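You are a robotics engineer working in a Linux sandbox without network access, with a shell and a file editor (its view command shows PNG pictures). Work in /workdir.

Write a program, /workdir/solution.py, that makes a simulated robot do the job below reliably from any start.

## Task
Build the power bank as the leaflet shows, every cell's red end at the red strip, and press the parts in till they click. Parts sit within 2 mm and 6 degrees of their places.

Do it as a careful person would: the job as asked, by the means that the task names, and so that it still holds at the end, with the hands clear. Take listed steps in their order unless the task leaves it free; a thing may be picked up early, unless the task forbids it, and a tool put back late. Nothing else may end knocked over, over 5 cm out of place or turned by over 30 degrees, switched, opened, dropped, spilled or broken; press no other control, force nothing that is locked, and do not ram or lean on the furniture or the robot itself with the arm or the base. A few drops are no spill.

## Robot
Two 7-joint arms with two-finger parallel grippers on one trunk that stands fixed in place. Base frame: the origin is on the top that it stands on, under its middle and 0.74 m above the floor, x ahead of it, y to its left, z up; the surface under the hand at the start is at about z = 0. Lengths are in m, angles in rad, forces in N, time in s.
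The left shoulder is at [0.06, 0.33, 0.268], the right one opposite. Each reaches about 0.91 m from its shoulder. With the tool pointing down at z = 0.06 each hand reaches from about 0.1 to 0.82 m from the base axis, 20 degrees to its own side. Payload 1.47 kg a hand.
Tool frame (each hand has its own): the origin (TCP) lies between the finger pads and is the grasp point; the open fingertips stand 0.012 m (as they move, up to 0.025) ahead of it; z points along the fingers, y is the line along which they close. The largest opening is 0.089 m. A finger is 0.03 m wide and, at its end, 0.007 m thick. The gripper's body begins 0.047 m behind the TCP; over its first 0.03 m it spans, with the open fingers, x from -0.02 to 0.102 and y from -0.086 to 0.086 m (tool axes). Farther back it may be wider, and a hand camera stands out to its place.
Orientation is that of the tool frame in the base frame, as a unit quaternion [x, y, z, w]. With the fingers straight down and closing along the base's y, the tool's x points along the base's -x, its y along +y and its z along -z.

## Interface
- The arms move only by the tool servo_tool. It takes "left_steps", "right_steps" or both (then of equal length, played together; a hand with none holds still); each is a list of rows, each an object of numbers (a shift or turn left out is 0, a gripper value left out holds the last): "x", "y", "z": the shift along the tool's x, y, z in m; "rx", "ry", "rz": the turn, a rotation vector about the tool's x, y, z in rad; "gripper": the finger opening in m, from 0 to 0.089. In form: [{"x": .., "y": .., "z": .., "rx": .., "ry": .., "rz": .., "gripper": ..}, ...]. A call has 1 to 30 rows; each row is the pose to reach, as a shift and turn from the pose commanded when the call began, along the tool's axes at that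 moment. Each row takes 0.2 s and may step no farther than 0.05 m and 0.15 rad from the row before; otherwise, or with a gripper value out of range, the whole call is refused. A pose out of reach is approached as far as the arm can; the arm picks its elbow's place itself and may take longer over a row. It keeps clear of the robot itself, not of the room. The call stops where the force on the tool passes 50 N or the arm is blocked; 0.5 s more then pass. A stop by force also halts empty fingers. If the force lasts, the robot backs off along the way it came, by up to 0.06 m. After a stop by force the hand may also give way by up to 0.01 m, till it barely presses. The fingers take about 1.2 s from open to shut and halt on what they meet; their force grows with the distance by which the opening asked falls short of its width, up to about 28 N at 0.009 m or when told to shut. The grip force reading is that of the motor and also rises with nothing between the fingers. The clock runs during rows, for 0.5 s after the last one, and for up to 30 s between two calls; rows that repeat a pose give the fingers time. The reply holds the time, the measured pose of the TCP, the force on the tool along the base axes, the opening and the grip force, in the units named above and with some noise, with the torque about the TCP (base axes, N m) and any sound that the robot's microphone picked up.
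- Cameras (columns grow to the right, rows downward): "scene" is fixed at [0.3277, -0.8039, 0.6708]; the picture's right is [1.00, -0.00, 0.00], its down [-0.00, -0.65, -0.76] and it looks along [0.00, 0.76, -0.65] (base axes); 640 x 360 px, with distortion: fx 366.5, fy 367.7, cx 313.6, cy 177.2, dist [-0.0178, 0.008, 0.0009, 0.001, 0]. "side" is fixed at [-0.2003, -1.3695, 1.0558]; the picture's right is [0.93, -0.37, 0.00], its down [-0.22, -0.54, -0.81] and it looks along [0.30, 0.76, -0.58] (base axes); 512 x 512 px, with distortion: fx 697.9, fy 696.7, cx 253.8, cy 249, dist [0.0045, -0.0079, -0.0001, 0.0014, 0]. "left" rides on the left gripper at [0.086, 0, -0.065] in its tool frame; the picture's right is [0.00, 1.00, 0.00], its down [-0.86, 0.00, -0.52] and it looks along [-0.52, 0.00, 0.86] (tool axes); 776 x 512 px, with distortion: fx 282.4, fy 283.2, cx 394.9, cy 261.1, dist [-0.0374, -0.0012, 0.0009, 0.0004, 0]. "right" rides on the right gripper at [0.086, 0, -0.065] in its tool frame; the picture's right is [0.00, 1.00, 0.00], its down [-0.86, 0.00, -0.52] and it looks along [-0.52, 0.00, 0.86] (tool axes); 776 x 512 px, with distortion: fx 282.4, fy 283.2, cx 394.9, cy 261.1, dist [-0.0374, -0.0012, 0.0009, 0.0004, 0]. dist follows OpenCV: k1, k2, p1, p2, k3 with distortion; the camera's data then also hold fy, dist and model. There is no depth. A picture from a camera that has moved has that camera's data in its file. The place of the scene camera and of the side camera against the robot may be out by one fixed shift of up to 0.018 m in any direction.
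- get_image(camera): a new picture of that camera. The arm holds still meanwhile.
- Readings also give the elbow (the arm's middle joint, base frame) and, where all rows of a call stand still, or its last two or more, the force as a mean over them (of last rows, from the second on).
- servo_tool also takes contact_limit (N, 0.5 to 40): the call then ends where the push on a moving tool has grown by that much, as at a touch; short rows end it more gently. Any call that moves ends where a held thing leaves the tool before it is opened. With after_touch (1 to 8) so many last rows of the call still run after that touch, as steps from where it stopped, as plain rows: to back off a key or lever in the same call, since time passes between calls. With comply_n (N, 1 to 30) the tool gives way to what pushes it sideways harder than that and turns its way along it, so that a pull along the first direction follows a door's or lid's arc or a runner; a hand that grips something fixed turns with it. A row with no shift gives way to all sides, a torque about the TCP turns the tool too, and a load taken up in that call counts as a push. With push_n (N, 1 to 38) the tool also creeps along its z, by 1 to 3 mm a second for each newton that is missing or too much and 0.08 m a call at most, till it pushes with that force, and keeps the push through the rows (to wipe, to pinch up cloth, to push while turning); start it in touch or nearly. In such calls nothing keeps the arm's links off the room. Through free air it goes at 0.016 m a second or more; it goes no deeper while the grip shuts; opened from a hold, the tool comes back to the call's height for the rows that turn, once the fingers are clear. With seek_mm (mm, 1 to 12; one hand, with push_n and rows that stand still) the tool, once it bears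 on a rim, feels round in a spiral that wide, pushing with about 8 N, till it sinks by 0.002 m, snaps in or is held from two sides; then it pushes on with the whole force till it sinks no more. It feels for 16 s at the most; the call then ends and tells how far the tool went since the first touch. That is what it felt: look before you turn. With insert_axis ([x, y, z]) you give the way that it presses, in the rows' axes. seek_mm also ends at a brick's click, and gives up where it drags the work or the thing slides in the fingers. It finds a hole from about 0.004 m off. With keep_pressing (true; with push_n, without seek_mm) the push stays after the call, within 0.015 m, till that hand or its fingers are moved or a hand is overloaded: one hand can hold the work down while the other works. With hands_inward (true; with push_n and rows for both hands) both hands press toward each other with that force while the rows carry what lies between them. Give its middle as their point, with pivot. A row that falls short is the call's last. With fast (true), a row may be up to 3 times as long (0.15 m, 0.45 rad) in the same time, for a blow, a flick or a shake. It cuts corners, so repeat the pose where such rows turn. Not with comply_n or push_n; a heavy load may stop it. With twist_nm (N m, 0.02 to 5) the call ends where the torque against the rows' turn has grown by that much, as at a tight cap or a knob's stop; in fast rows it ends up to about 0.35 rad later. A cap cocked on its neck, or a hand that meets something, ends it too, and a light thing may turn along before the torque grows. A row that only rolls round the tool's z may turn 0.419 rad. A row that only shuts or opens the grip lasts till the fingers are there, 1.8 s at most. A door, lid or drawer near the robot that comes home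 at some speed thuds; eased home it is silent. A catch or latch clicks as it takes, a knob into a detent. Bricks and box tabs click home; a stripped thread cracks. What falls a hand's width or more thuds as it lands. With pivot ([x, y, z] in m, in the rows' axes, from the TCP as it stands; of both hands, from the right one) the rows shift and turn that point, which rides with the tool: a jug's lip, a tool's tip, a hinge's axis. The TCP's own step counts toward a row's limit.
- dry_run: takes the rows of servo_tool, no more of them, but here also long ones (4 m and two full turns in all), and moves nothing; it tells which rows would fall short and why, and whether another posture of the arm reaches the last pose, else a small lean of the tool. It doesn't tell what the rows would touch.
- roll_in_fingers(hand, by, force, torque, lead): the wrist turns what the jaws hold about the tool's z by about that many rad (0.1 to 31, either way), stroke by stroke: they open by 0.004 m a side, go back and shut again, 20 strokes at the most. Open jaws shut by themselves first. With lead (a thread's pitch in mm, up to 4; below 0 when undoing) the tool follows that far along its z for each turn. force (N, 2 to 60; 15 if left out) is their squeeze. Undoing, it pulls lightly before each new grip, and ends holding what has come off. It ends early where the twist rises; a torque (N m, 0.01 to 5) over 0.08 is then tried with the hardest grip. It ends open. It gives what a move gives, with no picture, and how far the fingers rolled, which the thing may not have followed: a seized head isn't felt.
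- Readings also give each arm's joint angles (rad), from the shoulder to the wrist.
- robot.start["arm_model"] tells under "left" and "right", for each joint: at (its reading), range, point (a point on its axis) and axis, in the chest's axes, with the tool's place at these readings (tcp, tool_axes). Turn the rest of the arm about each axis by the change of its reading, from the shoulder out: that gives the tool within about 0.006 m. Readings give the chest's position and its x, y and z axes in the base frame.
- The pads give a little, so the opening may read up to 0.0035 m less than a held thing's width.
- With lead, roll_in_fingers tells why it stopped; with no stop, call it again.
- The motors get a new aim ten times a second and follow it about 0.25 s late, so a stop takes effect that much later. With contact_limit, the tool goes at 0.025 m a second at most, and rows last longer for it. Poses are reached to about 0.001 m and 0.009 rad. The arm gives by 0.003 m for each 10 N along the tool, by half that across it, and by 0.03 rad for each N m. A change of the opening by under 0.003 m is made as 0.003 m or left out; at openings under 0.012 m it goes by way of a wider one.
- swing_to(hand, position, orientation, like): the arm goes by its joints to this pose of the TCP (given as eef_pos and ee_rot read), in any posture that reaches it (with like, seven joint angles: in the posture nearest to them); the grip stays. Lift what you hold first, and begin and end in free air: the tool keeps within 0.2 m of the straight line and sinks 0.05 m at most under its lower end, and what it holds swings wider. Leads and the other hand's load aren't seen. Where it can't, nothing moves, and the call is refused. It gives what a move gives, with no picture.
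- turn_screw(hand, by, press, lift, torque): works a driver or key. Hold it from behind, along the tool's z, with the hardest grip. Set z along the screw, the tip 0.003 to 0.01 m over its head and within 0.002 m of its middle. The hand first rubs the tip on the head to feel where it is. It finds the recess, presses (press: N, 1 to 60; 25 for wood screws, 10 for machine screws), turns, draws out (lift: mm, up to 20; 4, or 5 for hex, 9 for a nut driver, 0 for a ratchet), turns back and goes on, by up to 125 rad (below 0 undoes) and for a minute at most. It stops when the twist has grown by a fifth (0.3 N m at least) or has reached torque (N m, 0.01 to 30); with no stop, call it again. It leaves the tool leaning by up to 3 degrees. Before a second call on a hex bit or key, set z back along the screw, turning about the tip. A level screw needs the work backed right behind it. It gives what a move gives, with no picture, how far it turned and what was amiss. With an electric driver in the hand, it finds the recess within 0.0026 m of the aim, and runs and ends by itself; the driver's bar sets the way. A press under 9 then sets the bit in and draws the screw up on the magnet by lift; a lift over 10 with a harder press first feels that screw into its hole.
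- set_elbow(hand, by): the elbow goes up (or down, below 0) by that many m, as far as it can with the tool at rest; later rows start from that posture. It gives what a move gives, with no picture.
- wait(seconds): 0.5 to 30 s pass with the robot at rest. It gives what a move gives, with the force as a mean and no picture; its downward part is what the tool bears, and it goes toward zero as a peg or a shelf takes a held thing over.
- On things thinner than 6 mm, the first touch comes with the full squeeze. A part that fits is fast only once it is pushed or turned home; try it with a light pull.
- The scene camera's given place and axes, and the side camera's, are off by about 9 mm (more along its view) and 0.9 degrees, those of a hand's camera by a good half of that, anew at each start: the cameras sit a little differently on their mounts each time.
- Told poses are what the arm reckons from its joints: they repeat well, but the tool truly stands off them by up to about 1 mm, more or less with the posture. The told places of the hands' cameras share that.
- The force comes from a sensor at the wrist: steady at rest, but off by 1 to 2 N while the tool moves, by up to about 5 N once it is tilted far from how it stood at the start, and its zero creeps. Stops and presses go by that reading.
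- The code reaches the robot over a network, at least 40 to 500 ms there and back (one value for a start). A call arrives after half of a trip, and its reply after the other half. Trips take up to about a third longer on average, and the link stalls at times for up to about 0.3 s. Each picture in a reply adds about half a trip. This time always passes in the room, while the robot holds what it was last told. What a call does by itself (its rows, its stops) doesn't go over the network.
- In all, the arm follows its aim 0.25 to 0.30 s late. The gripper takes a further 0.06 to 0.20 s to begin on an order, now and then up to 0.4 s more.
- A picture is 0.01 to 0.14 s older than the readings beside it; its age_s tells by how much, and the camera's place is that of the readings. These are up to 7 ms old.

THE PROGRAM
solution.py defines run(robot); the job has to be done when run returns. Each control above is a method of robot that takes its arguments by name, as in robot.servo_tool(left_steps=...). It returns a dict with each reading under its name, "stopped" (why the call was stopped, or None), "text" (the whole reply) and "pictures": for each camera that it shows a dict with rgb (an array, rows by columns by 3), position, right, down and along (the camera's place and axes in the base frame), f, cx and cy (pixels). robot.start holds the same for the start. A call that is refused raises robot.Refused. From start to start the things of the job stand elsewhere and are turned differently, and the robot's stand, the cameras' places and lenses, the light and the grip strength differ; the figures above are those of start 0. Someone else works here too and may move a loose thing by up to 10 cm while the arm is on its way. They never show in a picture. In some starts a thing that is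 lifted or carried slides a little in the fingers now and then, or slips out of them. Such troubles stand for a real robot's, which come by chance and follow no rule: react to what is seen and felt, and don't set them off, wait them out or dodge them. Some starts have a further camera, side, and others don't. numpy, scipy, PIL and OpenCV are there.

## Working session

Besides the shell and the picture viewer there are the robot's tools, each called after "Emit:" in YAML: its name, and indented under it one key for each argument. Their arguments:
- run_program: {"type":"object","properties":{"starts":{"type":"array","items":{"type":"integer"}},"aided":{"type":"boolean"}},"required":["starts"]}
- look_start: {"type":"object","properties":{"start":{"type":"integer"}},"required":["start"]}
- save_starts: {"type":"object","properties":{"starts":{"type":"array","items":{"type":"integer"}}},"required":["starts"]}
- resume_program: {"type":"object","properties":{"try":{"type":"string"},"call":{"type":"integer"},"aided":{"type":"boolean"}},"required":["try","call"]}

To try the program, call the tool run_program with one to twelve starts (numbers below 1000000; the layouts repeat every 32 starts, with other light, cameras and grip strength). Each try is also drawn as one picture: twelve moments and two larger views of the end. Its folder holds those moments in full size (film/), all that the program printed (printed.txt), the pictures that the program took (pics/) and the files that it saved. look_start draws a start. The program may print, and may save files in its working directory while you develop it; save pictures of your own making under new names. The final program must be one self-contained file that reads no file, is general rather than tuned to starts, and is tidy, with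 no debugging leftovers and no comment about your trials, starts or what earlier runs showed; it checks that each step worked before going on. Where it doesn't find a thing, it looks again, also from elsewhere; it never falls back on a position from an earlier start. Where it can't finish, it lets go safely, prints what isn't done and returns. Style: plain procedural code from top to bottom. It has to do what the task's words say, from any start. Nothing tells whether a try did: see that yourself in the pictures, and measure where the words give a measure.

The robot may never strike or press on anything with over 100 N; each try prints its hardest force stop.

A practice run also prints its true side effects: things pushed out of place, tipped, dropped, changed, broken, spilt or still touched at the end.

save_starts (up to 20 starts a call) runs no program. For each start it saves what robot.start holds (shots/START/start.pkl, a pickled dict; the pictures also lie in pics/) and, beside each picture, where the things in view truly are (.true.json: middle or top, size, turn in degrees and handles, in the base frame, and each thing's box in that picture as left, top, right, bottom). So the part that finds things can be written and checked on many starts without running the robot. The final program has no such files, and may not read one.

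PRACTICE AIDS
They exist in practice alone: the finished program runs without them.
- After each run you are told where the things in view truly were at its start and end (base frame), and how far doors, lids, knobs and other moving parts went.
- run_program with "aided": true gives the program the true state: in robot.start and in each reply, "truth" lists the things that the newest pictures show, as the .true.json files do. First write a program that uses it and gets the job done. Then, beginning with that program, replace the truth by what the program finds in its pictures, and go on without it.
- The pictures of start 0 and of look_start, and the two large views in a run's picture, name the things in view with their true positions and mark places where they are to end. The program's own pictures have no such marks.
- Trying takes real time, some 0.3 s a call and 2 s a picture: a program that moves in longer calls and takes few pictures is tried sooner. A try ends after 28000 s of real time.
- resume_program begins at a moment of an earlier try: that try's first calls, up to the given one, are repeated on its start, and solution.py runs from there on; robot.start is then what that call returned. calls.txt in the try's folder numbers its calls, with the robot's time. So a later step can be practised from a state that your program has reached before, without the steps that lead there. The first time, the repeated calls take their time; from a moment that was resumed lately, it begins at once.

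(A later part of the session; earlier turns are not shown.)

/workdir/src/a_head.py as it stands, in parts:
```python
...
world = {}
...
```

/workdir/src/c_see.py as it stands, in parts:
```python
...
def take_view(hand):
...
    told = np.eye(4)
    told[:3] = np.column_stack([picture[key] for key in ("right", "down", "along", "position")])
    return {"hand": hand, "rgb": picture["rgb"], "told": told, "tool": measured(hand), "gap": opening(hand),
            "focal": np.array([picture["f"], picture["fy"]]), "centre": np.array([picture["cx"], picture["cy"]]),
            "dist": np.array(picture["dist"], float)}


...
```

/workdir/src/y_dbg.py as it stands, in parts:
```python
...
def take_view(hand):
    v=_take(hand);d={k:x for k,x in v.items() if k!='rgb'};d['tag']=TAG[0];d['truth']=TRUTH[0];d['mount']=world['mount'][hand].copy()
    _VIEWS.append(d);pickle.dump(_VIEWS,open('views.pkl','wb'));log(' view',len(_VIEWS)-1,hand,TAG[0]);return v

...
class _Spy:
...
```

Emit:
run_program:
  starts: [0,1,5,8,9,13,15,20,23,24,26,30]
  aided: true

```text
start 0: the program crashed; ended at 15 s after 5 calls; force stops 0; side effects: none; picture: runs/017_start0/film.png
truly, at the start (base frame, m): red contact strip middle [0.443, 0.28, 0.013], turned -90.0 degrees; white contact strip middle [0.403, 0.28, 0.013], turned -90.0 degrees; orange port plate middle [0.27, -0.45, 0.014], turned -78.0 degrees; white torch lens middle [0.242, -0.349, 0.014], turned -78.0 degrees; purple key panel middle [0.253, -0.4, 0.014], turned -78.0 degrees; green round cell middle [0.161, 0.461, 0.009], turned 31.0 degrees; green round cell middle [0.171, 0.411, 0.009], turned 131.0 degrees; green round cell middle [0.336, 0.346, 0.013], turned -10.0 degrees; green round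 cell middle [0.364, 0.321, 0.013], turned 15.0 degrees; green round cell middle [0.285, 0.263, 0.014], turned 90.0 degrees; green round cell middle [0.285, 0.229, 0.014], turned -90.0 degrees; green round cell middle [0.285, 0.195, 0.014], turned 90.0 degrees; green round cell middle [0.275, 0.142, 0.013], turned -104.0 degrees; blue socket board middle [0.22, -0.246, 0.02], turned -78.0 degrees; charge display middle [0.232, -0.3, 0.014], turned -78.0 degrees; yellow cell bar middle [0.302, -0.331, 0.016], turned -78.0 degrees
truly, at the end (base frame, m): red contact strip middle [0.443, 0.28, 0.013], turned -90.0 degrees; white contact strip middle [0.403, 0.28, 0.013], turned -90.0 degrees; orange port plate middle [0.27, -0.45, 0.014], turned -78.0 degrees; white torch lens middle [0.242, -0.349, 0.014], turned -78.0 degrees; purple key panel middle [0.253, -0.4, 0.014], turned -78.0 degrees; green round cell middle [0.161, 0.461, 0.009], turned 31.0 degrees; green round cell middle [0.171, 0.411, 0.009], turned 131.0 degrees; green round cell middle [0.336, 0.346, 0.013], turned -10.0 degrees; green round cell middle [0.364, 0.321, 0.013], turned 15.0 degrees; green round cell middle [0.285, 0.263, 0.014], turned 90.0 degrees; green round cell middle [0.285, 0.229, 0.014], turned -90.0 degrees; green round cell middle [0.285, 0.195, 0.014], turned 90.0 degrees; green round cell middle [0.275, 0.142, 0.013], turned -104.0 degrees; blue socket board middle [0.22, -0.246, 0.02], turned -78.0 degrees; charge display middle [0.232, -0.3, 0.014], turned -78.0 degrees; yellow cell bar middle [0.302, -0.331, 0.016], turned -78.0 degrees
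Traceback (most recent call last):
  File "solution.py", line 531, in run
    V=survey(HANDS,(-1.1,-0.35,0.4,1.2))
  File "solution.py", line 487, in survey
    views.append(take_view(hand))
                 ~~~~~~~~~^^^^^^
  File "solution.py", line 526, in take_view
    v=_take(hand);d={k:x for k,x in v.items() if k!='rgb'};d['tag']=TAG[0];d['truth']=world['reply'].get('truth');d['mount']=world['mount'][hand].copy()
  File "solution.py", line 288, in take_view
    return {"hand": hand, "rgb": picture["rgb"], "told": told, "tool": measured(hand), "gap": opening(hand),
                                                                       ~~~~~~~~^^^^^^
  File "solution.py", line 94, in measured
    return pose(reply[hand + "_eef_pos"], Rotation.from_quat(reply[hand + "_ee_rot"]).as_rotvec())
                ~~~~~^^^^^^^^^^^^^^^^^^^
KeyError: 'left_eef_pos'

start 1: the program crashed; ended at 14 s after 5 calls; force stops 0; side effects: none; picture: runs/017_start1/film.png
truly, at the start (base frame, m): red contact strip middle [0.443, 0.58, 0.013], turned -90.0 degrees; white contact strip middle [0.403, 0.58, 0.013], turned -90.0 degrees; orange port plate middle [0.166, -0.148, 0.014], turned -83.0 degrees; white torch lens middle [0.146, -0.044, 0.014], turned -83.0 degrees; purple key panel middle [0.152, -0.096, 0.014], turned -83.0 degrees; green round cell middle [0.149, 0.671, 0.009], turned 84.0 degrees; green round cell middle [0.273, 0.73, 0.013], turned -169.0 degrees; green round cell middle [0.312, 0.649, 0.015], turned -64.0 degrees; green round cell middle [0.082, 0.495, 0.009], turned 140.0 degrees; green round cell middle [0.285, 0.563, 0.014], turned 90.0 degrees; green round cell middle [0.254, 0.53, 0.014], turned -93.0 degrees; green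 round cell middle [0.164, 0.511, 0.009], turned -179.0 degrees; green round cell middle [0.219, 0.394, 0.009], turned 93.0 degrees; blue socket board middle [0.132, 0.06, 0.02], turned -83.0 degrees; charge display middle [0.139, 0.005, 0.014], turned -83.0 degrees; yellow cell bar middle [0.208, -0.031, 0.016], turned -83.0 degrees
truly, at the end (base frame, m): red contact strip middle [0.443, 0.58, 0.013], turned -90.0 degrees; white contact strip middle [0.403, 0.58, 0.013], turned -90.0 degrees; orange port plate middle [0.166, -0.148, 0.014], turned -83.0 degrees; white torch lens middle [0.146, -0.044, 0.014], turned -83.0 degrees; purple key panel middle [0.152, -0.096, 0.014], turned -83.0 degrees; green round cell middle [0.149, 0.671, 0.009], turned 84.0 degrees; green round cell middle [0.273, 0.73, 0.013], turned -169.0 degrees; green round cell middle [0.312, 0.649, 0.015], turned -64.0 degrees; green round cell middle [0.082, 0.495, 0.009], turned 140.0 degrees; green round cell middle [0.285, 0.563, 0.014], turned 90.0 degrees; green round cell middle [0.254, 0.53, 0.014], turned -93.0 degrees; green round cell middle [0.164, 0.511, 0.009], turned -179.0 degrees; green round cell middle [0.219, 0.394, 0.009], turned 93.0 degrees; blue socket board middle [0.132, 0.06, 0.02], turned -83.0 degrees; charge display middle [0.139, 0.005, 0.014], turned -83.0 degrees; yellow cell bar middle [0.208, -0.031, 0.016], turned -83.0 degrees
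Traceback (most recent call last):
  File "solution.py", line 531, in run
    V=survey(HANDS,(-1.1,-0.35,0.4,1.2))
  File "solution.py", line 487, in survey
    views.append(take_view(hand))
                 ~~~~~~~~~^^^^^^
  File "solution.py", line 526, in take_view
    v=_take(hand);d={k:x for k,x in v.items() if k!='rgb'};d['tag']=TAG[0];d['truth']=world['reply'].get('truth');d['mount']=world['mount'][hand].copy()
  File "solution.py", line 288, in take_view
    return {"hand": hand, "rgb": picture["rgb"], "told": told, "tool": measured(hand), "gap": opening(hand),
                                                                       ~~~~~~~~^^^^^^
  File "solution.py", line 94, in measured
    return pose(reply[hand + "_eef_pos"], Rotation.from_quat(reply[hand + "_ee_rot"]).as_rotvec())
                ~~~~~^^^^^^^^^^^^^^^^^^^
KeyError: 'left_eef_pos'

start 5: the program crashed; ended at 15 s after 5 calls; force stops 0; side effects: none; picture: runs/017_start5/film.png
truly, at the start (base frame, m): red contact strip middle [0.433, 0.462, 0.013], turned -85.0 degrees; white contact strip middle [0.393, 0.459, 0.013], turned -85.0 degrees; orange port plate middle [0.203, -0.3, 0.014], turned -103.0 degrees; white torch lens middle [0.219, -0.196, 0.014], turned -103.0 degrees; purple key panel middle [0.208, -0.246, 0.014], turned -103.0 degrees; green round cell middle [0.289, 0.57, 0.014], turned 99.0 degrees; green round cell middle [0.268, 0.533, 0.014], turned 95.0 degrees; green round cell middle [0.087, 0.557, 0.009], turned -149.0 degrees; green round cell middle [0.001, 0.429, 0.009], turned -47.0 degrees; green round cell middle [0.296, 0.486, 0.013], turned 100.0 degrees; green round cell middle [0.349, 0.433, 0.013], turned -138.0 degrees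; green round cell middle [0.283, 0.364, 0.014], turned 95.0 degrees; green round cell middle [0.154, 0.151, 0.009], turned 89.0 degrees; blue socket board middle [0.242, -0.093, 0.02], turned -103.0 degrees; charge display middle [0.23, -0.147, 0.014], turned -103.0 degrees; yellow cell bar middle [0.282, -0.204, 0.016], turned -103.0 degrees
truly, at the end (base frame, m): red contact strip middle [0.433, 0.462, 0.013], turned -85.0 degrees; white contact strip middle [0.393, 0.459, 0.013], turned -85.0 degrees; orange port plate middle [0.203, -0.3, 0.014], turned -103.0 degrees; white torch lens middle [0.219, -0.196, 0.014], turned -103.0 degrees; purple key panel middle [0.208, -0.246, 0.014], turned -103.0 degrees; green round cell middle [0.289, 0.57, 0.014], turned 99.0 degrees; green round cell middle [0.268, 0.533, 0.014], turned 95.0 degrees; green round cell middle [0.087, 0.557, 0.009], turned -149.0 degrees; green round cell middle [0.001, 0.429, 0.009], turned -47.0 degrees; green round cell middle [0.296, 0.486, 0.013], turned 100.0 degrees; green round cell middle [0.349, 0.433, 0.013], turned -138.0 degrees; green round cell middle [0.283, 0.364, 0.014], turned 95.0 degrees; green round cell middle [0.154, 0.151, 0.009], turned 89.0 degrees; blue socket board middle [0.242, -0.093, 0.02], turned -103.0 degrees; charge display middle [0.23, -0.147, 0.014], turned -103.0 degrees; yellow cell bar middle [0.282, -0.204, 0.016], turned -103.0 degrees
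Traceback (most recent call last):
  File "solution.py", line 531, in run
    V=survey(HANDS,(-1.1,-0.35,0.4,1.2))
  File "solution.py", line 487, in survey
    views.append(take_view(hand))
                 ~~~~~~~~~^^^^^^
  File "solution.py", line 526, in take_view
    v=_take(hand);d={k:x for k,x in v.items() if k!='rgb'};d['tag']=TAG[0];d['truth']=world['reply'].get('truth');d['mount']=world['mount'][hand].copy()
  File "solution.py", line 288, in take_view
    return {"hand": hand, "rgb": picture["rgb"], "told": told, "tool": measured(hand), "gap": opening(hand),
                                                                       ~~~~~~~~^^^^^^
  File "solution.py", line 94, in measured
    return pose(reply[hand + "_eef_pos"], Rotation.from_quat(reply[hand + "_ee_rot"]).as_rotvec())
                ~~~~~^^^^^^^^^^^^^^^^^^^
KeyError: 'left_eef_pos'

start 8: the program crashed; ended at 14 s after 5 calls; force stops 0; side effects: none; picture: runs/017_start8/film.png
truly, at the start (base frame, m): red contact strip middle [0.429, 0.077, 0.013], turned -87.0 degrees; white contact strip middle [0.389, 0.075, 0.013], turned -87.0 degrees; orange port plate middle [0.217, -0.68, 0.014], turned -78.0 degrees; white torch lens middle [0.188, -0.579, 0.014], turned -78.0 degrees; purple key panel middle [0.199, -0.629, 0.014], turned -78.0 degrees; green round cell middle [0.283, 0.17, 0.013], turned -90.0 degrees; green round cell middle [0.375, 0.262, 0.009], turned 4.0 degrees; green round cell middle [0.268, 0.119, 0.014], turned -87.0 degrees; green round cell middle [0.27, 0.085, 0.014], turned -87.0 degrees; green round cell middle [0.272, 0.051, 0.014], turned 93.0 degrees; green round cell middle [0.274, 0.017, 0.014], turned -87.0 degrees; green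 round cell middle [0.276, -0.017, 0.014], turned 93.0 degrees; green round cell middle [0.278, -0.051, 0.014], turned -87.0 degrees; blue socket board middle [0.166, -0.476, 0.02], turned -78.0 degrees; charge display middle [0.177, -0.53, 0.014], turned -78.0 degrees; yellow cell bar middle [0.249, -0.56, 0.016], turned -78.0 degrees
truly, at the end (base frame, m): red contact strip middle [0.429, 0.077, 0.013], turned -87.0 degrees; white contact strip middle [0.389, 0.075, 0.013], turned -87.0 degrees; orange port plate middle [0.217, -0.68, 0.014], turned -78.0 degrees; white torch lens middle [0.188, -0.579, 0.014], turned -78.0 degrees; purple key panel middle [0.199, -0.629, 0.014], turned -78.0 degrees; green round cell middle [0.283, 0.17, 0.013], turned -90.0 degrees; green round cell middle [0.375, 0.262, 0.009], turned 4.0 degrees; green round cell middle [0.268, 0.119, 0.014], turned -87.0 degrees; green round cell middle [0.27, 0.085, 0.014], turned -87.0 degrees; green round cell middle [0.272, 0.051, 0.014], turned 93.0 degrees; green round cell middle [0.274, 0.017, 0.014], turned -87.0 degrees; green round cell middle [0.276, -0.017, 0.014], turned 93.0 degrees; green round cell middle [0.278, -0.051, 0.014], turned -87.0 degrees; blue socket board middle [0.166, -0.476, 0.02], turned -78.0 degrees; charge display middle [0.177, -0.53, 0.014], turned -78.0 degrees; yellow cell bar middle [0.249, -0.56, 0.016], turned -78.0 degrees
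Traceback (most recent call last):
  File "solution.py", line 531, in run
    V=survey(HANDS,(-1.1,-0.35,0.4,1.2))
  File "solution.py", line 487, in survey
    views.append(take_view(hand))
                 ~~~~~~~~~^^^^^^
  File "solution.py", line 526, in take_view
    v=_take(hand);d={k:x for k,x in v.items() if k!='rgb'};d['tag']=TAG[0];d['truth']=world['reply'].get('truth');d['mount']=world['mount'][hand].copy()
  File "solution.py", line 288, in take_view
    return {"hand": hand, "rgb": picture["rgb"], "told": told, "tool": measured(hand), "gap": opening(hand),
                                                                       ~~~~~~~~^^^^^^
  File "solution.py", line 94, in measured
    return pose(reply[hand + "_eef_pos"], Rotation.from_quat(reply[hand + "_ee_rot"]).as_rotvec())
                ~~~~~^^^^^^^^^^^^^^^^^^^
KeyError: 'left_eef_pos'

start 9: the program crashed; ended at 14 s after 5 calls; force stops 0; side effects: none; picture: runs/017_start9/film.png
truly, at the start (base frame, m): red contact strip middle [0.311, 0.076, 0.013], turned -89.0 degrees; white contact strip middle [0.271, 0.075, 0.013], turned -89.0 degrees; orange port plate middle [0.251, -0.634, 0.014], turned -101.0 degrees; white torch lens middle [0.264, -0.529, 0.014], turned -101.0 degrees; purple key panel middle [0.254, -0.58, 0.014], turned -101.0 degrees; green round cell middle [0.206, 0.24, 0.011], turned -165.0 degrees; green round cell middle [0.114, 0.185, 0.014], turned -119.0 degrees; green round cell middle [0.152, 0.123, 0.014], turned -89.0 degrees; green round cell middle [0.153, 0.089, 0.014], turned -89.0 degrees; green round cell middle [0.154, 0.055, 0.014], turned 91.0 degrees; green round cell middle [0.181, 0.003, 0.014], turned -97.0 degrees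; green round cell middle [0.101, -0.056, 0.013], turned 132.0 degrees; green round cell middle [0.211, -0.104, 0.009], turned 113.0 degrees; blue socket board middle [0.285, -0.426, 0.02], turned -101.0 degrees; charge display middle [0.274, -0.48, 0.014], turned -101.0 degrees; yellow cell bar middle [0.327, -0.536, 0.016], turned -101.0 degrees
truly, at the end (base frame, m): red contact strip middle [0.311, 0.076, 0.013], turned -89.0 degrees; white contact strip middle [0.271, 0.075, 0.013], turned -89.0 degrees; orange port plate middle [0.251, -0.634, 0.014], turned -101.0 degrees; white torch lens middle [0.264, -0.529, 0.014], turned -101.0 degrees; purple key panel middle [0.254, -0.58, 0.014], turned -101.0 degrees; green round cell middle [0.206, 0.24, 0.011], turned -165.0 degrees; green round cell middle [0.114, 0.185, 0.014], turned -119.0 degrees; green round cell middle [0.152, 0.123, 0.014], turned -89.0 degrees; green round cell middle [0.153, 0.089, 0.014], turned -89.0 degrees; green round cell middle [0.154, 0.055, 0.014], turned 91.0 degrees; green round cell middle [0.181, 0.003, 0.014], turned -97.0 degrees; green round cell middle [0.101, -0.056, 0.013], turned 132.0 degrees; green round cell middle [0.211, -0.104, 0.009], turned 113.0 degrees; blue socket board middle [0.285, -0.426, 0.02], turned -101.0 degrees; charge display middle [0.274, -0.48, 0.014], turned -101.0 degrees; yellow cell bar middle [0.327, -0.536, 0.016], turned -101.0 degrees
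Traceback (most recent call last):
  File "solution.py", line 531, in run
    V=survey(HANDS,(-1.1,-0.35,0.4,1.2))
  File "solution.py", line 487, in survey
    views.append(take_view(hand))
                 ~~~~~~~~~^^^^^^
  File "solution.py", line 526, in take_view
    v=_take(hand);d={k:x for k,x in v.items() if k!='rgb'};d['tag']=TAG[0];d['truth']=world['reply'].get('truth');d['mount']=world['mount'][hand].copy()
  File "solution.py", line 288, in take_view
    return {"hand": hand, "rgb": picture["rgb"], "told": told, "tool": measured(hand), "gap": opening(hand),
                                                                       ~~~~~~~~^^^^^^
  File "solution.py", line 94, in measured
    return pose(reply[hand + "_eef_pos"], Rotation.from_quat(reply[hand + "_ee_rot"]).as_rotvec())
                ~~~~~^^^^^^^^^^^^^^^^^^^
KeyError: 'left_eef_pos'

start 13: the program crashed; ended at 15 s after 5 calls; force stops 0; side effects: none; picture: runs/017_start13/film.png
truly, at the start (base frame, m): red contact strip middle [0.443, 0.38, 0.013], turned -90.0 degrees; white contact strip middle [0.403, 0.38, 0.013], turned -90.0 degrees; orange port plate middle [0.273, -0.389, 0.014], turned -76.0 degrees; white torch lens middle [0.24, -0.289, 0.014], turned -76.0 degrees; purple key panel middle [0.253, -0.339, 0.014], turned -76.0 degrees; green round cell middle [0.349, 0.584, 0.009], turned -38.0 degrees; green round cell middle [0.156, 0.54, 0.009], turned 111.0 degrees; green round cell middle [0.353, 0.473, 0.013], turned 28.0 degrees; green round cell middle [0.24, 0.483, 0.014], turned 69.0 degrees; green round cell middle [0.229, 0.404, 0.013], turned -5.0 degrees; green round cell middle [0.36, 0.345, 0.013], turned -42.0 degrees; green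 round cell middle [0.285, 0.353, 0.016], turned 161.0 degrees; green round cell middle [0.062, 0.213, 0.009], turned 95.0 degrees; blue socket board middle [0.214, -0.187, 0.02], turned -76.0 degrees; charge display middle [0.228, -0.24, 0.014], turned -76.0 degrees; yellow cell bar middle [0.3, -0.268, 0.016], turned -76.0 degrees
truly, at the end (base frame, m): red contact strip middle [0.443, 0.38, 0.013], turned -90.0 degrees; white contact strip middle [0.403, 0.38, 0.013], turned -90.0 degrees; orange port plate middle [0.273, -0.389, 0.014], turned -76.0 degrees; white torch lens middle [0.24, -0.289, 0.014], turned -76.0 degrees; purple key panel middle [0.253, -0.339, 0.014], turned -76.0 degrees; green round cell middle [0.349, 0.584, 0.009], turned -38.0 degrees; green round cell middle [0.156, 0.54, 0.009], turned 111.0 degrees; green round cell middle [0.353, 0.473, 0.013], turned 28.0 degrees; green round cell middle [0.24, 0.483, 0.014], turned 69.0 degrees; green round cell middle [0.229, 0.404, 0.013], turned -5.0 degrees; green round cell middle [0.36, 0.345, 0.013], turned -42.0 degrees; green round cell middle [0.285, 0.353, 0.016], turned 161.0 degrees; green round cell middle [0.062, 0.213, 0.009], turned 95.0 degrees; blue socket board middle [0.214, -0.187, 0.02], turned -76.0 degrees; charge display middle [0.228, -0.24, 0.014], turned -76.0 degrees; yellow cell bar middle [0.3, -0.268, 0.016], turned -76.0 degrees
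Traceback (most recent call last):
  File "solution.py", line 531, in run
    V=survey(HANDS,(-1.1,-0.35,0.4,1.2))
  File "solution.py", line 487, in survey
    views.append(take_view(hand))
                 ~~~~~~~~~^^^^^^
  File "solution.py", line 526, in take_view
    v=_take(hand);d={k:x for k,x in v.items() if k!='rgb'};d['tag']=TAG[0];d['truth']=world['reply'].get('truth');d['mount']=world['mount'][hand].copy()
  File "solution.py", line 288, in take_view
    return {"hand": hand, "rgb": picture["rgb"], "told": told, "tool": measured(hand), "gap": opening(hand),
                                                                       ~~~~~~~~^^^^^^
  File "solution.py", line 94, in measured
    return pose(reply[hand + "_eef_pos"], Rotation.from_quat(reply[hand + "_ee_rot"]).as_rotvec())
                ~~~~~^^^^^^^^^^^^^^^^^^^
KeyError: 'left_eef_pos'

start 15: the program crashed; ended at 14 s after 5 calls; force stops 0; side effects: none; picture: runs/017_start15/film.png
truly, at the start (base frame, m): red contact strip middle [0.461, 0.329, 0.013], turned -90.0 degrees; white contact strip middle [0.421, 0.329, 0.013], turned -90.0 degrees; orange port plate middle [0.195, -0.418, 0.014], turned -90.0 degrees; white torch lens middle [0.188, -0.313, 0.014], turned -90.0 degrees; purple key panel middle [0.188, -0.365, 0.014], turned -90.0 degrees; green round cell middle [0.188, 0.52, 0.009], turned 159.0 degrees; green round cell middle [0.277, 0.432, 0.013], turned -96.0 degrees; green round cell middle [0.348, 0.419, 0.013], turned 157.0 degrees; green round cell middle [0.303, 0.346, 0.014], turned -90.0 degrees; green round cell middle [0.21, 0.355, 0.011], turned 97.0 degrees; green round cell middle [0.27, 0.224, 0.013], turned -82.0 degrees;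 green round cell middle [0.166, 0.215, 0.009], turned 137.0 degrees; green round cell middle [0.392, 0.206, 0.013], turned -3.0 degrees; blue socket board middle [0.187, -0.208, 0.02], turned -90.0 degrees; charge display middle [0.187, -0.263, 0.014], turned -90.0 degrees; yellow cell bar middle [0.251, -0.307, 0.016], turned -90.0 degrees
truly, at the end (base frame, m): red contact strip middle [0.461, 0.329, 0.013], turned -90.0 degrees; white contact strip middle [0.421, 0.329, 0.013], turned -90.0 degrees; orange port plate middle [0.195, -0.418, 0.014], turned -90.0 degrees; white torch lens middle [0.188, -0.313, 0.014], turned -90.0 degrees; purple key panel middle [0.188, -0.365, 0.014], turned -90.0 degrees; green round cell middle [0.188, 0.52, 0.009], turned 159.0 degrees; green round cell middle [0.277, 0.432, 0.013], turned -96.0 degrees; green round cell middle [0.348, 0.419, 0.013], turned 157.0 degrees; green round cell middle [0.303, 0.346, 0.014], turned -90.0 degrees; green round cell middle [0.21, 0.355, 0.011], turned 97.0 degrees; green round cell middle [0.27, 0.224, 0.013], turned -82.0 degrees; green round cell middle [0.166, 0.215, 0.009], turned 137.0 degrees; green round cell middle [0.392, 0.206, 0.013], turned -3.0 degrees; blue socket board middle [0.187, -0.208, 0.02], turned -90.0 degrees; charge display middle [0.187, -0.263, 0.014], turned -90.0 degrees; yellow cell bar middle [0.251, -0.307, 0.016], turned -90.0 degrees
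Traceback (most recent call last):
  File "solution.py", line 531, in run
    V=survey(HANDS,(-1.1,-0.35,0.4,1.2))
  File "solution.py", line 487, in survey
    views.append(take_view(hand))
                 ~~~~~~~~~^^^^^^
  File "solution.py", line 526, in take_view
    v=_take(hand);d={k:x for k,x in v.items() if k!='rgb'};d['tag']=TAG[0];d['truth']=world['reply'].get('truth');d['mount']=world['mount'][hand].copy()
  File "solution.py", line 288, in take_view
    return {"hand": hand, "rgb": picture["rgb"], "told": told, "tool": measured(hand), "gap": opening(hand),
                                                                       ~~~~~~~~^^^^^^
  File "solution.py", line 94, in measured
    return pose(reply[hand + "_eef_pos"], Rotation.from_quat(reply[hand + "_ee_rot"]).as_rotvec())
                ~~~~~^^^^^^^^^^^^^^^^^^^
KeyError: 'left_eef_pos'

start 20: the program crashed; ended at 14 s after 5 calls; force stops 0; side effects: none; picture: runs/017_start20/film.png
truly, at the start (base frame, m): red contact strip middle [0.461, 0.095, 0.013], turned -85.0 degrees; white contact strip middle [0.421, 0.091, 0.013], turned -85.0 degrees; orange port plate middle [0.284, -0.656, 0.014], turned -92.0 degrees; white torch lens middle [0.281, -0.55, 0.014], turned -92.0 degrees; purple key panel middle [0.279, -0.602, 0.014], turned -92.0 degrees; green round cell middle [0.293, 0.2, 0.014], turned -85.0 degrees; green round cell middle [0.296, 0.166, 0.014], turned 95.0 degrees; green round cell middle [0.142, 0.051, 0.009], turned 166.0 degrees; green round cell middle [0.19, 0.062, 0.009], turned -176.0 degrees; green round cell middle [0.305, 0.064, 0.014], turned 95.0 degrees; green round cell middle [0.066, -0.112, 0.009], turned -108.0 degrees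; green round cell middle [0.165, -0.2, 0.009], turned 153.0 degrees; green round cell middle [0.09, -0.176, 0.009], turned -75.0 degrees; blue socket board middle [0.285, -0.445, 0.02], turned -92.0 degrees; charge display middle [0.283, -0.5, 0.014], turned -92.0 degrees; yellow cell bar middle [0.344, -0.548, 0.016], turned -92.0 degrees
truly, at the end (base frame, m): red contact strip middle [0.461, 0.095, 0.013], turned -85.0 degrees; white contact strip middle [0.421, 0.091, 0.013], turned -85.0 degrees; orange port plate middle [0.284, -0.656, 0.014], turned -92.0 degrees; white torch lens middle [0.281, -0.55, 0.014], turned -92.0 degrees; purple key panel middle [0.279, -0.602, 0.014], turned -92.0 degrees; green round cell middle [0.293, 0.2, 0.014], turned -85.0 degrees; green round cell middle [0.296, 0.166, 0.014], turned 95.0 degrees; green round cell middle [0.142, 0.051, 0.009], turned 166.0 degrees; green round cell middle [0.19, 0.062, 0.009], turned -176.0 degrees; green round cell middle [0.305, 0.064, 0.014], turned 95.0 degrees; green round cell middle [0.066, -0.112, 0.009], turned -108.0 degrees; green round cell middle [0.165, -0.2, 0.009], turned 153.0 degrees; green round cell middle [0.09, -0.176, 0.009], turned -75.0 degrees; blue socket board middle [0.285, -0.445, 0.02], turned -92.0 degrees; charge display middle [0.283, -0.5, 0.014], turned -92.0 degrees; yellow cell bar middle [0.344, -0.548, 0.016], turned -92.0 degrees
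Traceback (most recent call last):
  File "solution.py", line 531, in run
    V=survey(HANDS,(-1.1,-0.35,0.4,1.2))
  File "solution.py", line 487, in survey
    views.append(take_view(hand))
                 ~~~~~~~~~^^^^^^
  File "solution.py", line 526, in take_view
    v=_take(hand);d={k:x for k,x in v.items() if k!='rgb'};d['tag']=TAG[0];d['truth']=world['reply'].get('truth');d['mount']=world['mount'][hand].copy()
  File "solution.py", line 288, in take_view
    return {"hand": hand, "rgb": picture["rgb"], "told": told, "tool": measured(hand), "gap": opening(hand),
                                                                       ~~~~~~~~^^^^^^
  File "solution.py", line 94, in measured
    return pose(reply[hand + "_eef_pos"], Rotation.from_quat(reply[hand + "_ee_rot"]).as_rotvec())
                ~~~~~^^^^^^^^^^^^^^^^^^^
KeyError: 'left_eef_pos'

start 23: the program crashed; ended at 13 s after 5 calls; force stops 0; side effects: none; picture: runs/017_start23/film.png
truly, at the start (base frame, m): red contact strip middle [0.422, 0.038, 0.013], turned -90.0 degrees; white contact strip middle [0.382, 0.038, 0.013], turned -90.0 degrees; orange port plate middle [0.167, -0.751, 0.014], turned -60.0 degrees; white torch lens middle [0.108, -0.663, 0.014], turned -60.0 degrees; purple key panel middle [0.134, -0.708, 0.014], turned -60.0 degrees; green round cell middle [0.273, 0.232, 0.009], turned 0.0 degrees; green round cell middle [0.264, 0.123, 0.014], turned 90.0 degrees; green round cell middle [0.119, 0.113, 0.009], turned 29.0 degrees; green round cell middle [0.11, 0.051, 0.009], turned -177.0 degrees; green round cell middle [0.312, 0.025, 0.013], turned 99.0 degrees; green round cell middle [0.264, -0.013, 0.014], turned -90.0 degrees;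 green round cell middle [0.256, -0.067, 0.015], turned 69.0 degrees; green round cell middle [0.046, -0.186, 0.009], turned -41.0 degrees; blue socket board middle [0.055, -0.573, 0.02], turned -60.0 degrees; charge display middle [0.083, -0.62, 0.014], turned -60.0 degrees; yellow cell bar middle [0.16, -0.627, 0.016], turned -60.0 degrees
truly, at the end (base frame, m): red contact strip middle [0.422, 0.038, 0.013], turned -90.0 degrees; white contact strip middle [0.382, 0.038, 0.013], turned -90.0 degrees; orange port plate middle [0.167, -0.751, 0.014], turned -60.0 degrees; white torch lens middle [0.108, -0.663, 0.014], turned -60.0 degrees; purple key panel middle [0.134, -0.708, 0.014], turned -60.0 degrees; green round cell middle [0.273, 0.232, 0.009], turned 0.0 degrees; green round cell middle [0.264, 0.123, 0.014], turned 90.0 degrees; green round cell middle [0.119, 0.113, 0.009], turned 29.0 degrees; green round cell middle [0.11, 0.051, 0.009], turned -177.0 degrees; green round cell middle [0.312, 0.025, 0.013], turned 99.0 degrees; green round cell middle [0.264, -0.013, 0.014], turned -90.0 degrees; green round cell middle [0.256, -0.067, 0.015], turned 69.0 degrees; green round cell middle [0.046, -0.186, 0.009], turned -41.0 degrees; blue socket board middle [0.055, -0.573, 0.02], turned -60.0 degrees; charge display middle [0.083, -0.62, 0.014], turned -60.0 degrees; yellow cell bar middle [0.16, -0.627, 0.016], turned -60.0 degrees
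Traceback (most recent call last):
  File "solution.py", line 531, in run
    V=survey(HANDS,(-1.1,-0.35,0.4,1.2))
  File "solution.py", line 487, in survey
    views.append(take_view(hand))
                 ~~~~~~~~~^^^^^^
  File "solution.py", line 526, in take_view
    v=_take(hand);d={k:x for k,x in v.items() if k!='rgb'};d['tag']=TAG[0];d['truth']=world['reply'].get('truth');d['mount']=world['mount'][hand].copy()
  File "solution.py", line 288, in take_view
    return {"hand": hand, "rgb": picture["rgb"], "told": told, "tool": measured(hand), "gap": opening(hand),
                                                                       ~~~~~~~~^^^^^^
  File "solution.py", line 94, in measured
    return pose(reply[hand + "_eef_pos"], Rotation.from_quat(reply[hand + "_ee_rot"]).as_rotvec())
                ~~~~~^^^^^^^^^^^^^^^^^^^
KeyError: 'left_eef_pos'

start 24: the program crashed; ended at 13 s after 5 calls; force stops 0; side effects: none; picture: runs/017_start24/film.png
truly, at the start (base frame, m): red contact strip middle [0.493, 0.593, 0.013], turned -97.0 degrees; white contact strip middle [0.454, 0.597, 0.013], turned -97.0 degrees; orange port plate middle [0.148, -0.124, 0.014], turned -106.0 degrees; white torch lens middle [0.17, -0.021, 0.014], turned -106.0 degrees; purple key panel middle [0.156, -0.071, 0.014], turned -106.0 degrees; green round cell middle [0.35, 0.729, 0.014], turned -97.0 degrees; green round cell middle [0.254, 0.729, 0.011], turned 60.0 degrees; green round cell middle [0.33, 0.68, 0.014], turned -106.0 degrees; green round cell middle [0.348, 0.592, 0.013], turned 84.0 degrees; green round cell middle [0.199, 0.593, 0.009], turned -12.0 degrees; green round cell middle [0.33, 0.56, 0.014], turned -97.0 degrees;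 green round cell middle [0.117, 0.443, 0.009], turned 75.0 degrees; green round cell middle [0.202, 0.328, 0.009], turned -102.0 degrees; blue socket board middle [0.199, 0.079, 0.02], turned -106.0 degrees; charge display middle [0.184, 0.027, 0.014], turned -106.0 degrees; yellow cell bar middle [0.232, -0.034, 0.016], turned -106.0 degrees
truly, at the end (base frame, m): red contact strip middle [0.493, 0.593, 0.013], turned -97.0 degrees; white contact strip middle [0.454, 0.597, 0.013], turned -97.0 degrees; orange port plate middle [0.148, -0.124, 0.014], turned -106.0 degrees; white torch lens middle [0.17, -0.021, 0.014], turned -106.0 degrees; purple key panel middle [0.156, -0.071, 0.014], turned -106.0 degrees; green round cell middle [0.35, 0.729, 0.014], turned -97.0 degrees; green round cell middle [0.254, 0.729, 0.011], turned 60.0 degrees; green round cell middle [0.33, 0.68, 0.014], turned -106.0 degrees; green round cell middle [0.348, 0.592, 0.013], turned 84.0 degrees; green round cell middle [0.199, 0.593, 0.009], turned -12.0 degrees; green round cell middle [0.33, 0.56, 0.014], turned -97.0 degrees; green round cell middle [0.117, 0.443, 0.009], turned 75.0 degrees; green round cell middle [0.202, 0.328, 0.009], turned -102.0 degrees; blue socket board middle [0.199, 0.079, 0.02], turned -106.0 degrees; charge display middle [0.184, 0.027, 0.014], turned -106.0 degrees; yellow cell bar middle [0.232, -0.034, 0.016], turned -106.0 degrees
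Traceback (most recent call last):
  File "solution.py", line 531, in run
    V=survey(HANDS,(-1.1,-0.35,0.4,1.2))
  File "solution.py", line 487, in survey
    views.append(take_view(hand))
                 ~~~~~~~~~^^^^^^
  File "solution.py", line 526, in take_view
    v=_take(hand);d={k:x for k,x in v.items() if k!='rgb'};d['tag']=TAG[0];d['truth']=world['reply'].get('truth');d['mount']=world['mount'][hand].copy()
  File "solution.py", line 288, in take_view
    return {"hand": hand, "rgb": picture["rgb"], "told": told, "tool": measured(hand), "gap": opening(hand),
                                                                       ~~~~~~~~^^^^^^
  File "solution.py", line 94, in measured
    return pose(reply[hand + "_eef_pos"], Rotation.from_quat(reply[hand + "_ee_rot"]).as_rotvec())
                ~~~~~^^^^^^^^^^^^^^^^^^^
KeyError: 'left_eef_pos'

start 26: the program crashed; ended at 16 s after 5 calls; force stops 0; side effects: none; picture: runs/017_start26/film.png
truly, at the start (base frame, m): red contact strip middle [0.439, 0.277, 0.013], turned -90.0 degrees; white contact strip middle [0.399, 0.277, 0.013], turned -90.0 degrees; orange port plate middle [0.178, -0.401, 0.014], turned -100.0 degrees; white torch lens middle [0.189, -0.297, 0.014], turned -100.0 degrees; purple key panel middle [0.18, -0.348, 0.014], turned -100.0 degrees; green round cell middle [0.362, 0.499, 0.009], turned 72.0 degrees; green round cell middle [0.278, 0.397, 0.016], turned -48.0 degrees; green round cell middle [0.281, 0.328, 0.014], turned -90.0 degrees; green round cell middle [0.191, 0.343, 0.011], turned 81.0 degrees; green round cell middle [0.286, 0.277, 0.013], turned -88.0 degrees; green round cell middle [0.221, 0.218, 0.013], turned -3.0 degrees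; green round cell middle [0.281, 0.192, 0.014], turned 90.0 degrees; green round cell middle [0.281, 0.158, 0.014], turned -90.0 degrees; blue socket board middle [0.207, -0.193, 0.02], turned -100.0 degrees; charge display middle [0.198, -0.247, 0.014], turned -100.0 degrees; yellow cell bar middle [0.252, -0.303, 0.016], turned -100.0 degrees
truly, at the end (base frame, m): red contact strip middle [0.439, 0.277, 0.013], turned -90.0 degrees; white contact strip middle [0.399, 0.277, 0.013], turned -90.0 degrees; orange port plate middle [0.178, -0.401, 0.014], turned -100.0 degrees; white torch lens middle [0.189, -0.297, 0.014], turned -100.0 degrees; purple key panel middle [0.18, -0.348, 0.014], turned -100.0 degrees; green round cell middle [0.362, 0.499, 0.009], turned 72.0 degrees; green round cell middle [0.278, 0.397, 0.016], turned -48.0 degrees; green round cell middle [0.281, 0.328, 0.014], turned -90.0 degrees; green round cell middle [0.191, 0.343, 0.011], turned 81.0 degrees; green round cell middle [0.286, 0.277, 0.013], turned -88.0 degrees; green round cell middle [0.221, 0.218, 0.013], turned -3.0 degrees; green round cell middle [0.281, 0.192, 0.014], turned 90.0 degrees; green round cell middle [0.281, 0.158, 0.014], turned -90.0 degrees; blue socket board middle [0.207, -0.193, 0.02], turned -100.0 degrees; charge display middle [0.198, -0.247, 0.014], turned -100.0 degrees; yellow cell bar middle [0.252, -0.303, 0.016], turned -100.0 degrees
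Traceback (most recent call last):
  File "solution.py", line 531, in run
    V=survey(HANDS,(-1.1,-0.35,0.4,1.2))
  File "solution.py", line 487, in survey
    views.append(take_view(hand))
                 ~~~~~~~~~^^^^^^
  File "solution.py", line 526, in take_view
    v=_take(hand);d={k:x for k,x in v.items() if k!='rgb'};d['tag']=TAG[0];d['truth']=world['reply'].get('truth');d['mount']=world['mount'][hand].copy()
  File "solution.py", line 288, in take_view
    return {"hand": hand, "rgb": picture["rgb"], "told": told, "tool": measured(hand), "gap": opening(hand),
                                                                       ~~~~~~~~^^^^^^
  File "solution.py", line 94, in measured
    return pose(reply[hand + "_eef_pos"], Rotation.from_quat(reply[hand + "_ee_rot"]).as_rotvec())
                ~~~~~^^^^^^^^^^^^^^^^^^^
KeyError: 'left_eef_pos'

start 30: the program crashed; ended at 16 s after 5 calls; force stops 0; side effects: none; picture: runs/017_start30/film.png
truly, at the start (base frame, m): red contact strip middle [0.474, 0.243, 0.013], turned -81.0 degrees; white contact strip middle [0.435, 0.236, 0.013], turned -81.0 degrees; orange port plate middle [0.188, -0.539, 0.014], turned -96.0 degrees; white torch lens middle [0.192, -0.434, 0.014], turned -96.0 degrees; purple key panel middle [0.186, -0.485, 0.014], turned -96.0 degrees; green round cell middle [0.185, 0.304, 0.009], turned 21.0 degrees; green round cell middle [0.284, 0.366, 0.013], turned 0.0 degrees; green round cell middle [0.31, 0.267, 0.014], turned -81.0 degrees; green round cell middle [0.315, 0.234, 0.014], turned -81.0 degrees; green round cell middle [0.161, 0.252, 0.009], turned -54.0 degrees; green round cell middle [0.242, 0.144, 0.011], turned -84.0 degrees;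 green round cell middle [0.153, -0.02, 0.009], turned -135.0 degrees; green round cell middle [0.391, 0.09, 0.013], turned -2.0 degrees; blue socket board middle [0.202, -0.329, 0.02], turned -96.0 degrees; charge display middle [0.197, -0.384, 0.014], turned -96.0 degrees; yellow cell bar middle [0.255, -0.435, 0.016], turned -96.0 degrees
truly, at the end (base frame, m): red contact strip middle [0.474, 0.243, 0.013], turned -81.0 degrees; white contact strip middle [0.435, 0.236, 0.013], turned -81.0 degrees; orange port plate middle [0.188, -0.539, 0.014], turned -96.0 degrees; white torch lens middle [0.192, -0.434, 0.014], turned -96.0 degrees; purple key panel middle [0.186, -0.485, 0.014], turned -96.0 degrees; green round cell middle [0.185, 0.304, 0.009], turned 21.0 degrees; green round cell middle [0.284, 0.366, 0.013], turned 0.0 degrees; green round cell middle [0.31, 0.267, 0.014], turned -81.0 degrees; green round cell middle [0.315, 0.234, 0.014], turned -81.0 degrees; green round cell middle [0.161, 0.252, 0.009], turned -54.0 degrees; green round cell middle [0.242, 0.144, 0.011], turned -84.0 degrees; green round cell middle [0.153, -0.02, 0.009], turned -135.0 degrees; green round cell middle [0.391, 0.09, 0.013], turned -2.0 degrees; blue socket board middle [0.202, -0.329, 0.02], turned -96.0 degrees; charge display middle [0.197, -0.384, 0.014], turned -96.0 degrees; yellow cell bar middle [0.255, -0.435, 0.016], turned -96.0 degrees
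Traceback (most recent call last):
  File "solution.py", line 531, in run
    V=survey(HANDS,(-1.1,-0.35,0.4,1.2))
  File "solution.py", line 487, in survey
    views.append(take_view(hand))
                 ~~~~~~~~~^^^^^^
  File "solution.py", line 526, in take_view
    v=_take(hand);d={k:x for k,x in v.items() if k!='rgb'};d['tag']=TAG[0];d['truth']=world['reply'].get('truth');d['mount']=world['mount'][hand].copy()
  File "solution.py", line 288, in take_view
    return {"hand": hand, "rgb": picture["rgb"], "told": told, "tool": measured(hand), "gap": opening(hand),
                                                                       ~~~~~~~~^^^^^^
  File "solution.py", line 94, in measured
    return pose(reply[hand + "_eef_pos"], Rotation.from_quat(reply[hand + "_ee_rot"]).as_rotvec())
                ~~~~~^^^^^^^^^^^^^^^^^^^
KeyError: 'left_eef_pos'
```

```bash
cd /workdir/src && python3 - <<'E'
s=open('c_see.py').read()
s=s.replace('''    world["reply"] = world["robot"].get_image(camera=hand)
    picture = world["reply"]["pictures"][hand]
''','''    picture = world["robot"].get_image(camera=hand)["pictures"][hand]
''')
open('c_see.py','w').write(s)
s=open('y_dbg.py').read()
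s=s.replace("d['truth']=world['reply'].get('truth')","d['truth']=TRUTH[0]")
s+='''
TRUTH=[None];_start=start_up
class _Spy:
    def __init__(s,r): s.r=r
    def __getattr__(s,k): return getattr(s.r,k)
    def get_image(s,**k):
        r=s.r.get_image(**k);TRUTH[0]=r.get('truth');return r
def start_up(robot): _start(_Spy(robot))
'''
open('y_dbg.py','w').write(s)
E
../mk.sh a_head.py k_things.py b_arm.py c_see.py d_case.py f_plan.py y_dbg.py t_data.py; rm -rf ../runs/017_*
```

```text
564 ../solution.py
```

Emit:
run_program:
  starts: [26]
  aided: true

```text
start 26: the program ran to its end; ended at 244 s after 105 calls; force stops 0; side effects: none; picture: runs/018_start26/film.png
truly, at the start (base frame, m): red contact strip middle [0.439, 0.277, 0.013], turned -90.0 degrees; white contact strip middle [0.399, 0.277, 0.013], turned -90.0 degrees; orange port plate middle [0.178, -0.401, 0.014], turned -100.0 degrees; white torch lens middle [0.189, -0.297, 0.014], turned -100.0 degrees; purple key panel middle [0.18, -0.348, 0.014], turned -100.0 degrees; green round cell middle [0.362, 0.499, 0.009], turned 72.0 degrees; green round cell middle [0.278, 0.397, 0.016], turned -48.0 degrees; green round cell middle [0.281, 0.328, 0.014], turned -90.0 degrees; green round cell middle [0.191, 0.343, 0.011], turned 81.0 degrees; green round cell middle [0.286, 0.277, 0.013], turned -88.0 degrees; green round cell middle [0.221, 0.218, 0.013], turned -3.0 degrees; green round cell middle [0.281, 0.192, 0.014], turned 90.0 degrees; green round cell middle [0.281, 0.158, 0.014], turned -90.0 degrees; blue socket board middle [0.207, -0.193, 0.02], turned -100.0 degrees; charge display middle [0.198, -0.247, 0.014], turned -100.0 degrees; yellow cell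 bar middle [0.252, -0.303, 0.016], turned -100.0 degrees
truly, at the end (base frame, m): red contact strip middle [0.439, 0.277, 0.013], turned -90.0 degrees; white contact strip middle [0.399, 0.277, 0.013], turned -90.0 degrees; orange port plate middle [0.178, -0.401, 0.014], turned -100.0 degrees; white torch lens middle [0.189, -0.297, 0.014], turned -100.0 degrees; purple key panel middle [0.18, -0.348, 0.014], turned -100.0 degrees; green round cell middle [0.362, 0.499, 0.009], turned 72.0 degrees; green round cell middle [0.278, 0.397, 0.016], turned -48.0 degrees; green round cell middle [0.281, 0.328, 0.014], turned -90.0 degrees; green round cell middle [0.191, 0.343, 0.011], turned 81.0 degrees; green round cell middle [0.286, 0.277, 0.013], turned -88.0 degrees; green round cell middle [0.221, 0.218, 0.013], turned -3.0 degrees; green round cell middle [0.281, 0.192, 0.014], turned 90.0 degrees; green round cell middle [0.281, 0.158, 0.014], turned -90.0 degrees; blue socket board middle [0.207, -0.193, 0.02], turned -100.0 degrees; charge display middle [0.198, -0.247, 0.014], turned -100.0 degrees; yellow cell bar middle [0.252, -0.303, 0.016], turned -100.0 degrees
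case right [19, 19, 18, 19, 18] [-0.3  5.4  8.3  0.2  9.2  4.3] [320.4 -20.  -89.3]
case left [19, 18, 14, 18, 18] [ 5.9  2.6  1.  -7.3  0.4 -0.3] [319.4 -20.5 -89.7]
```

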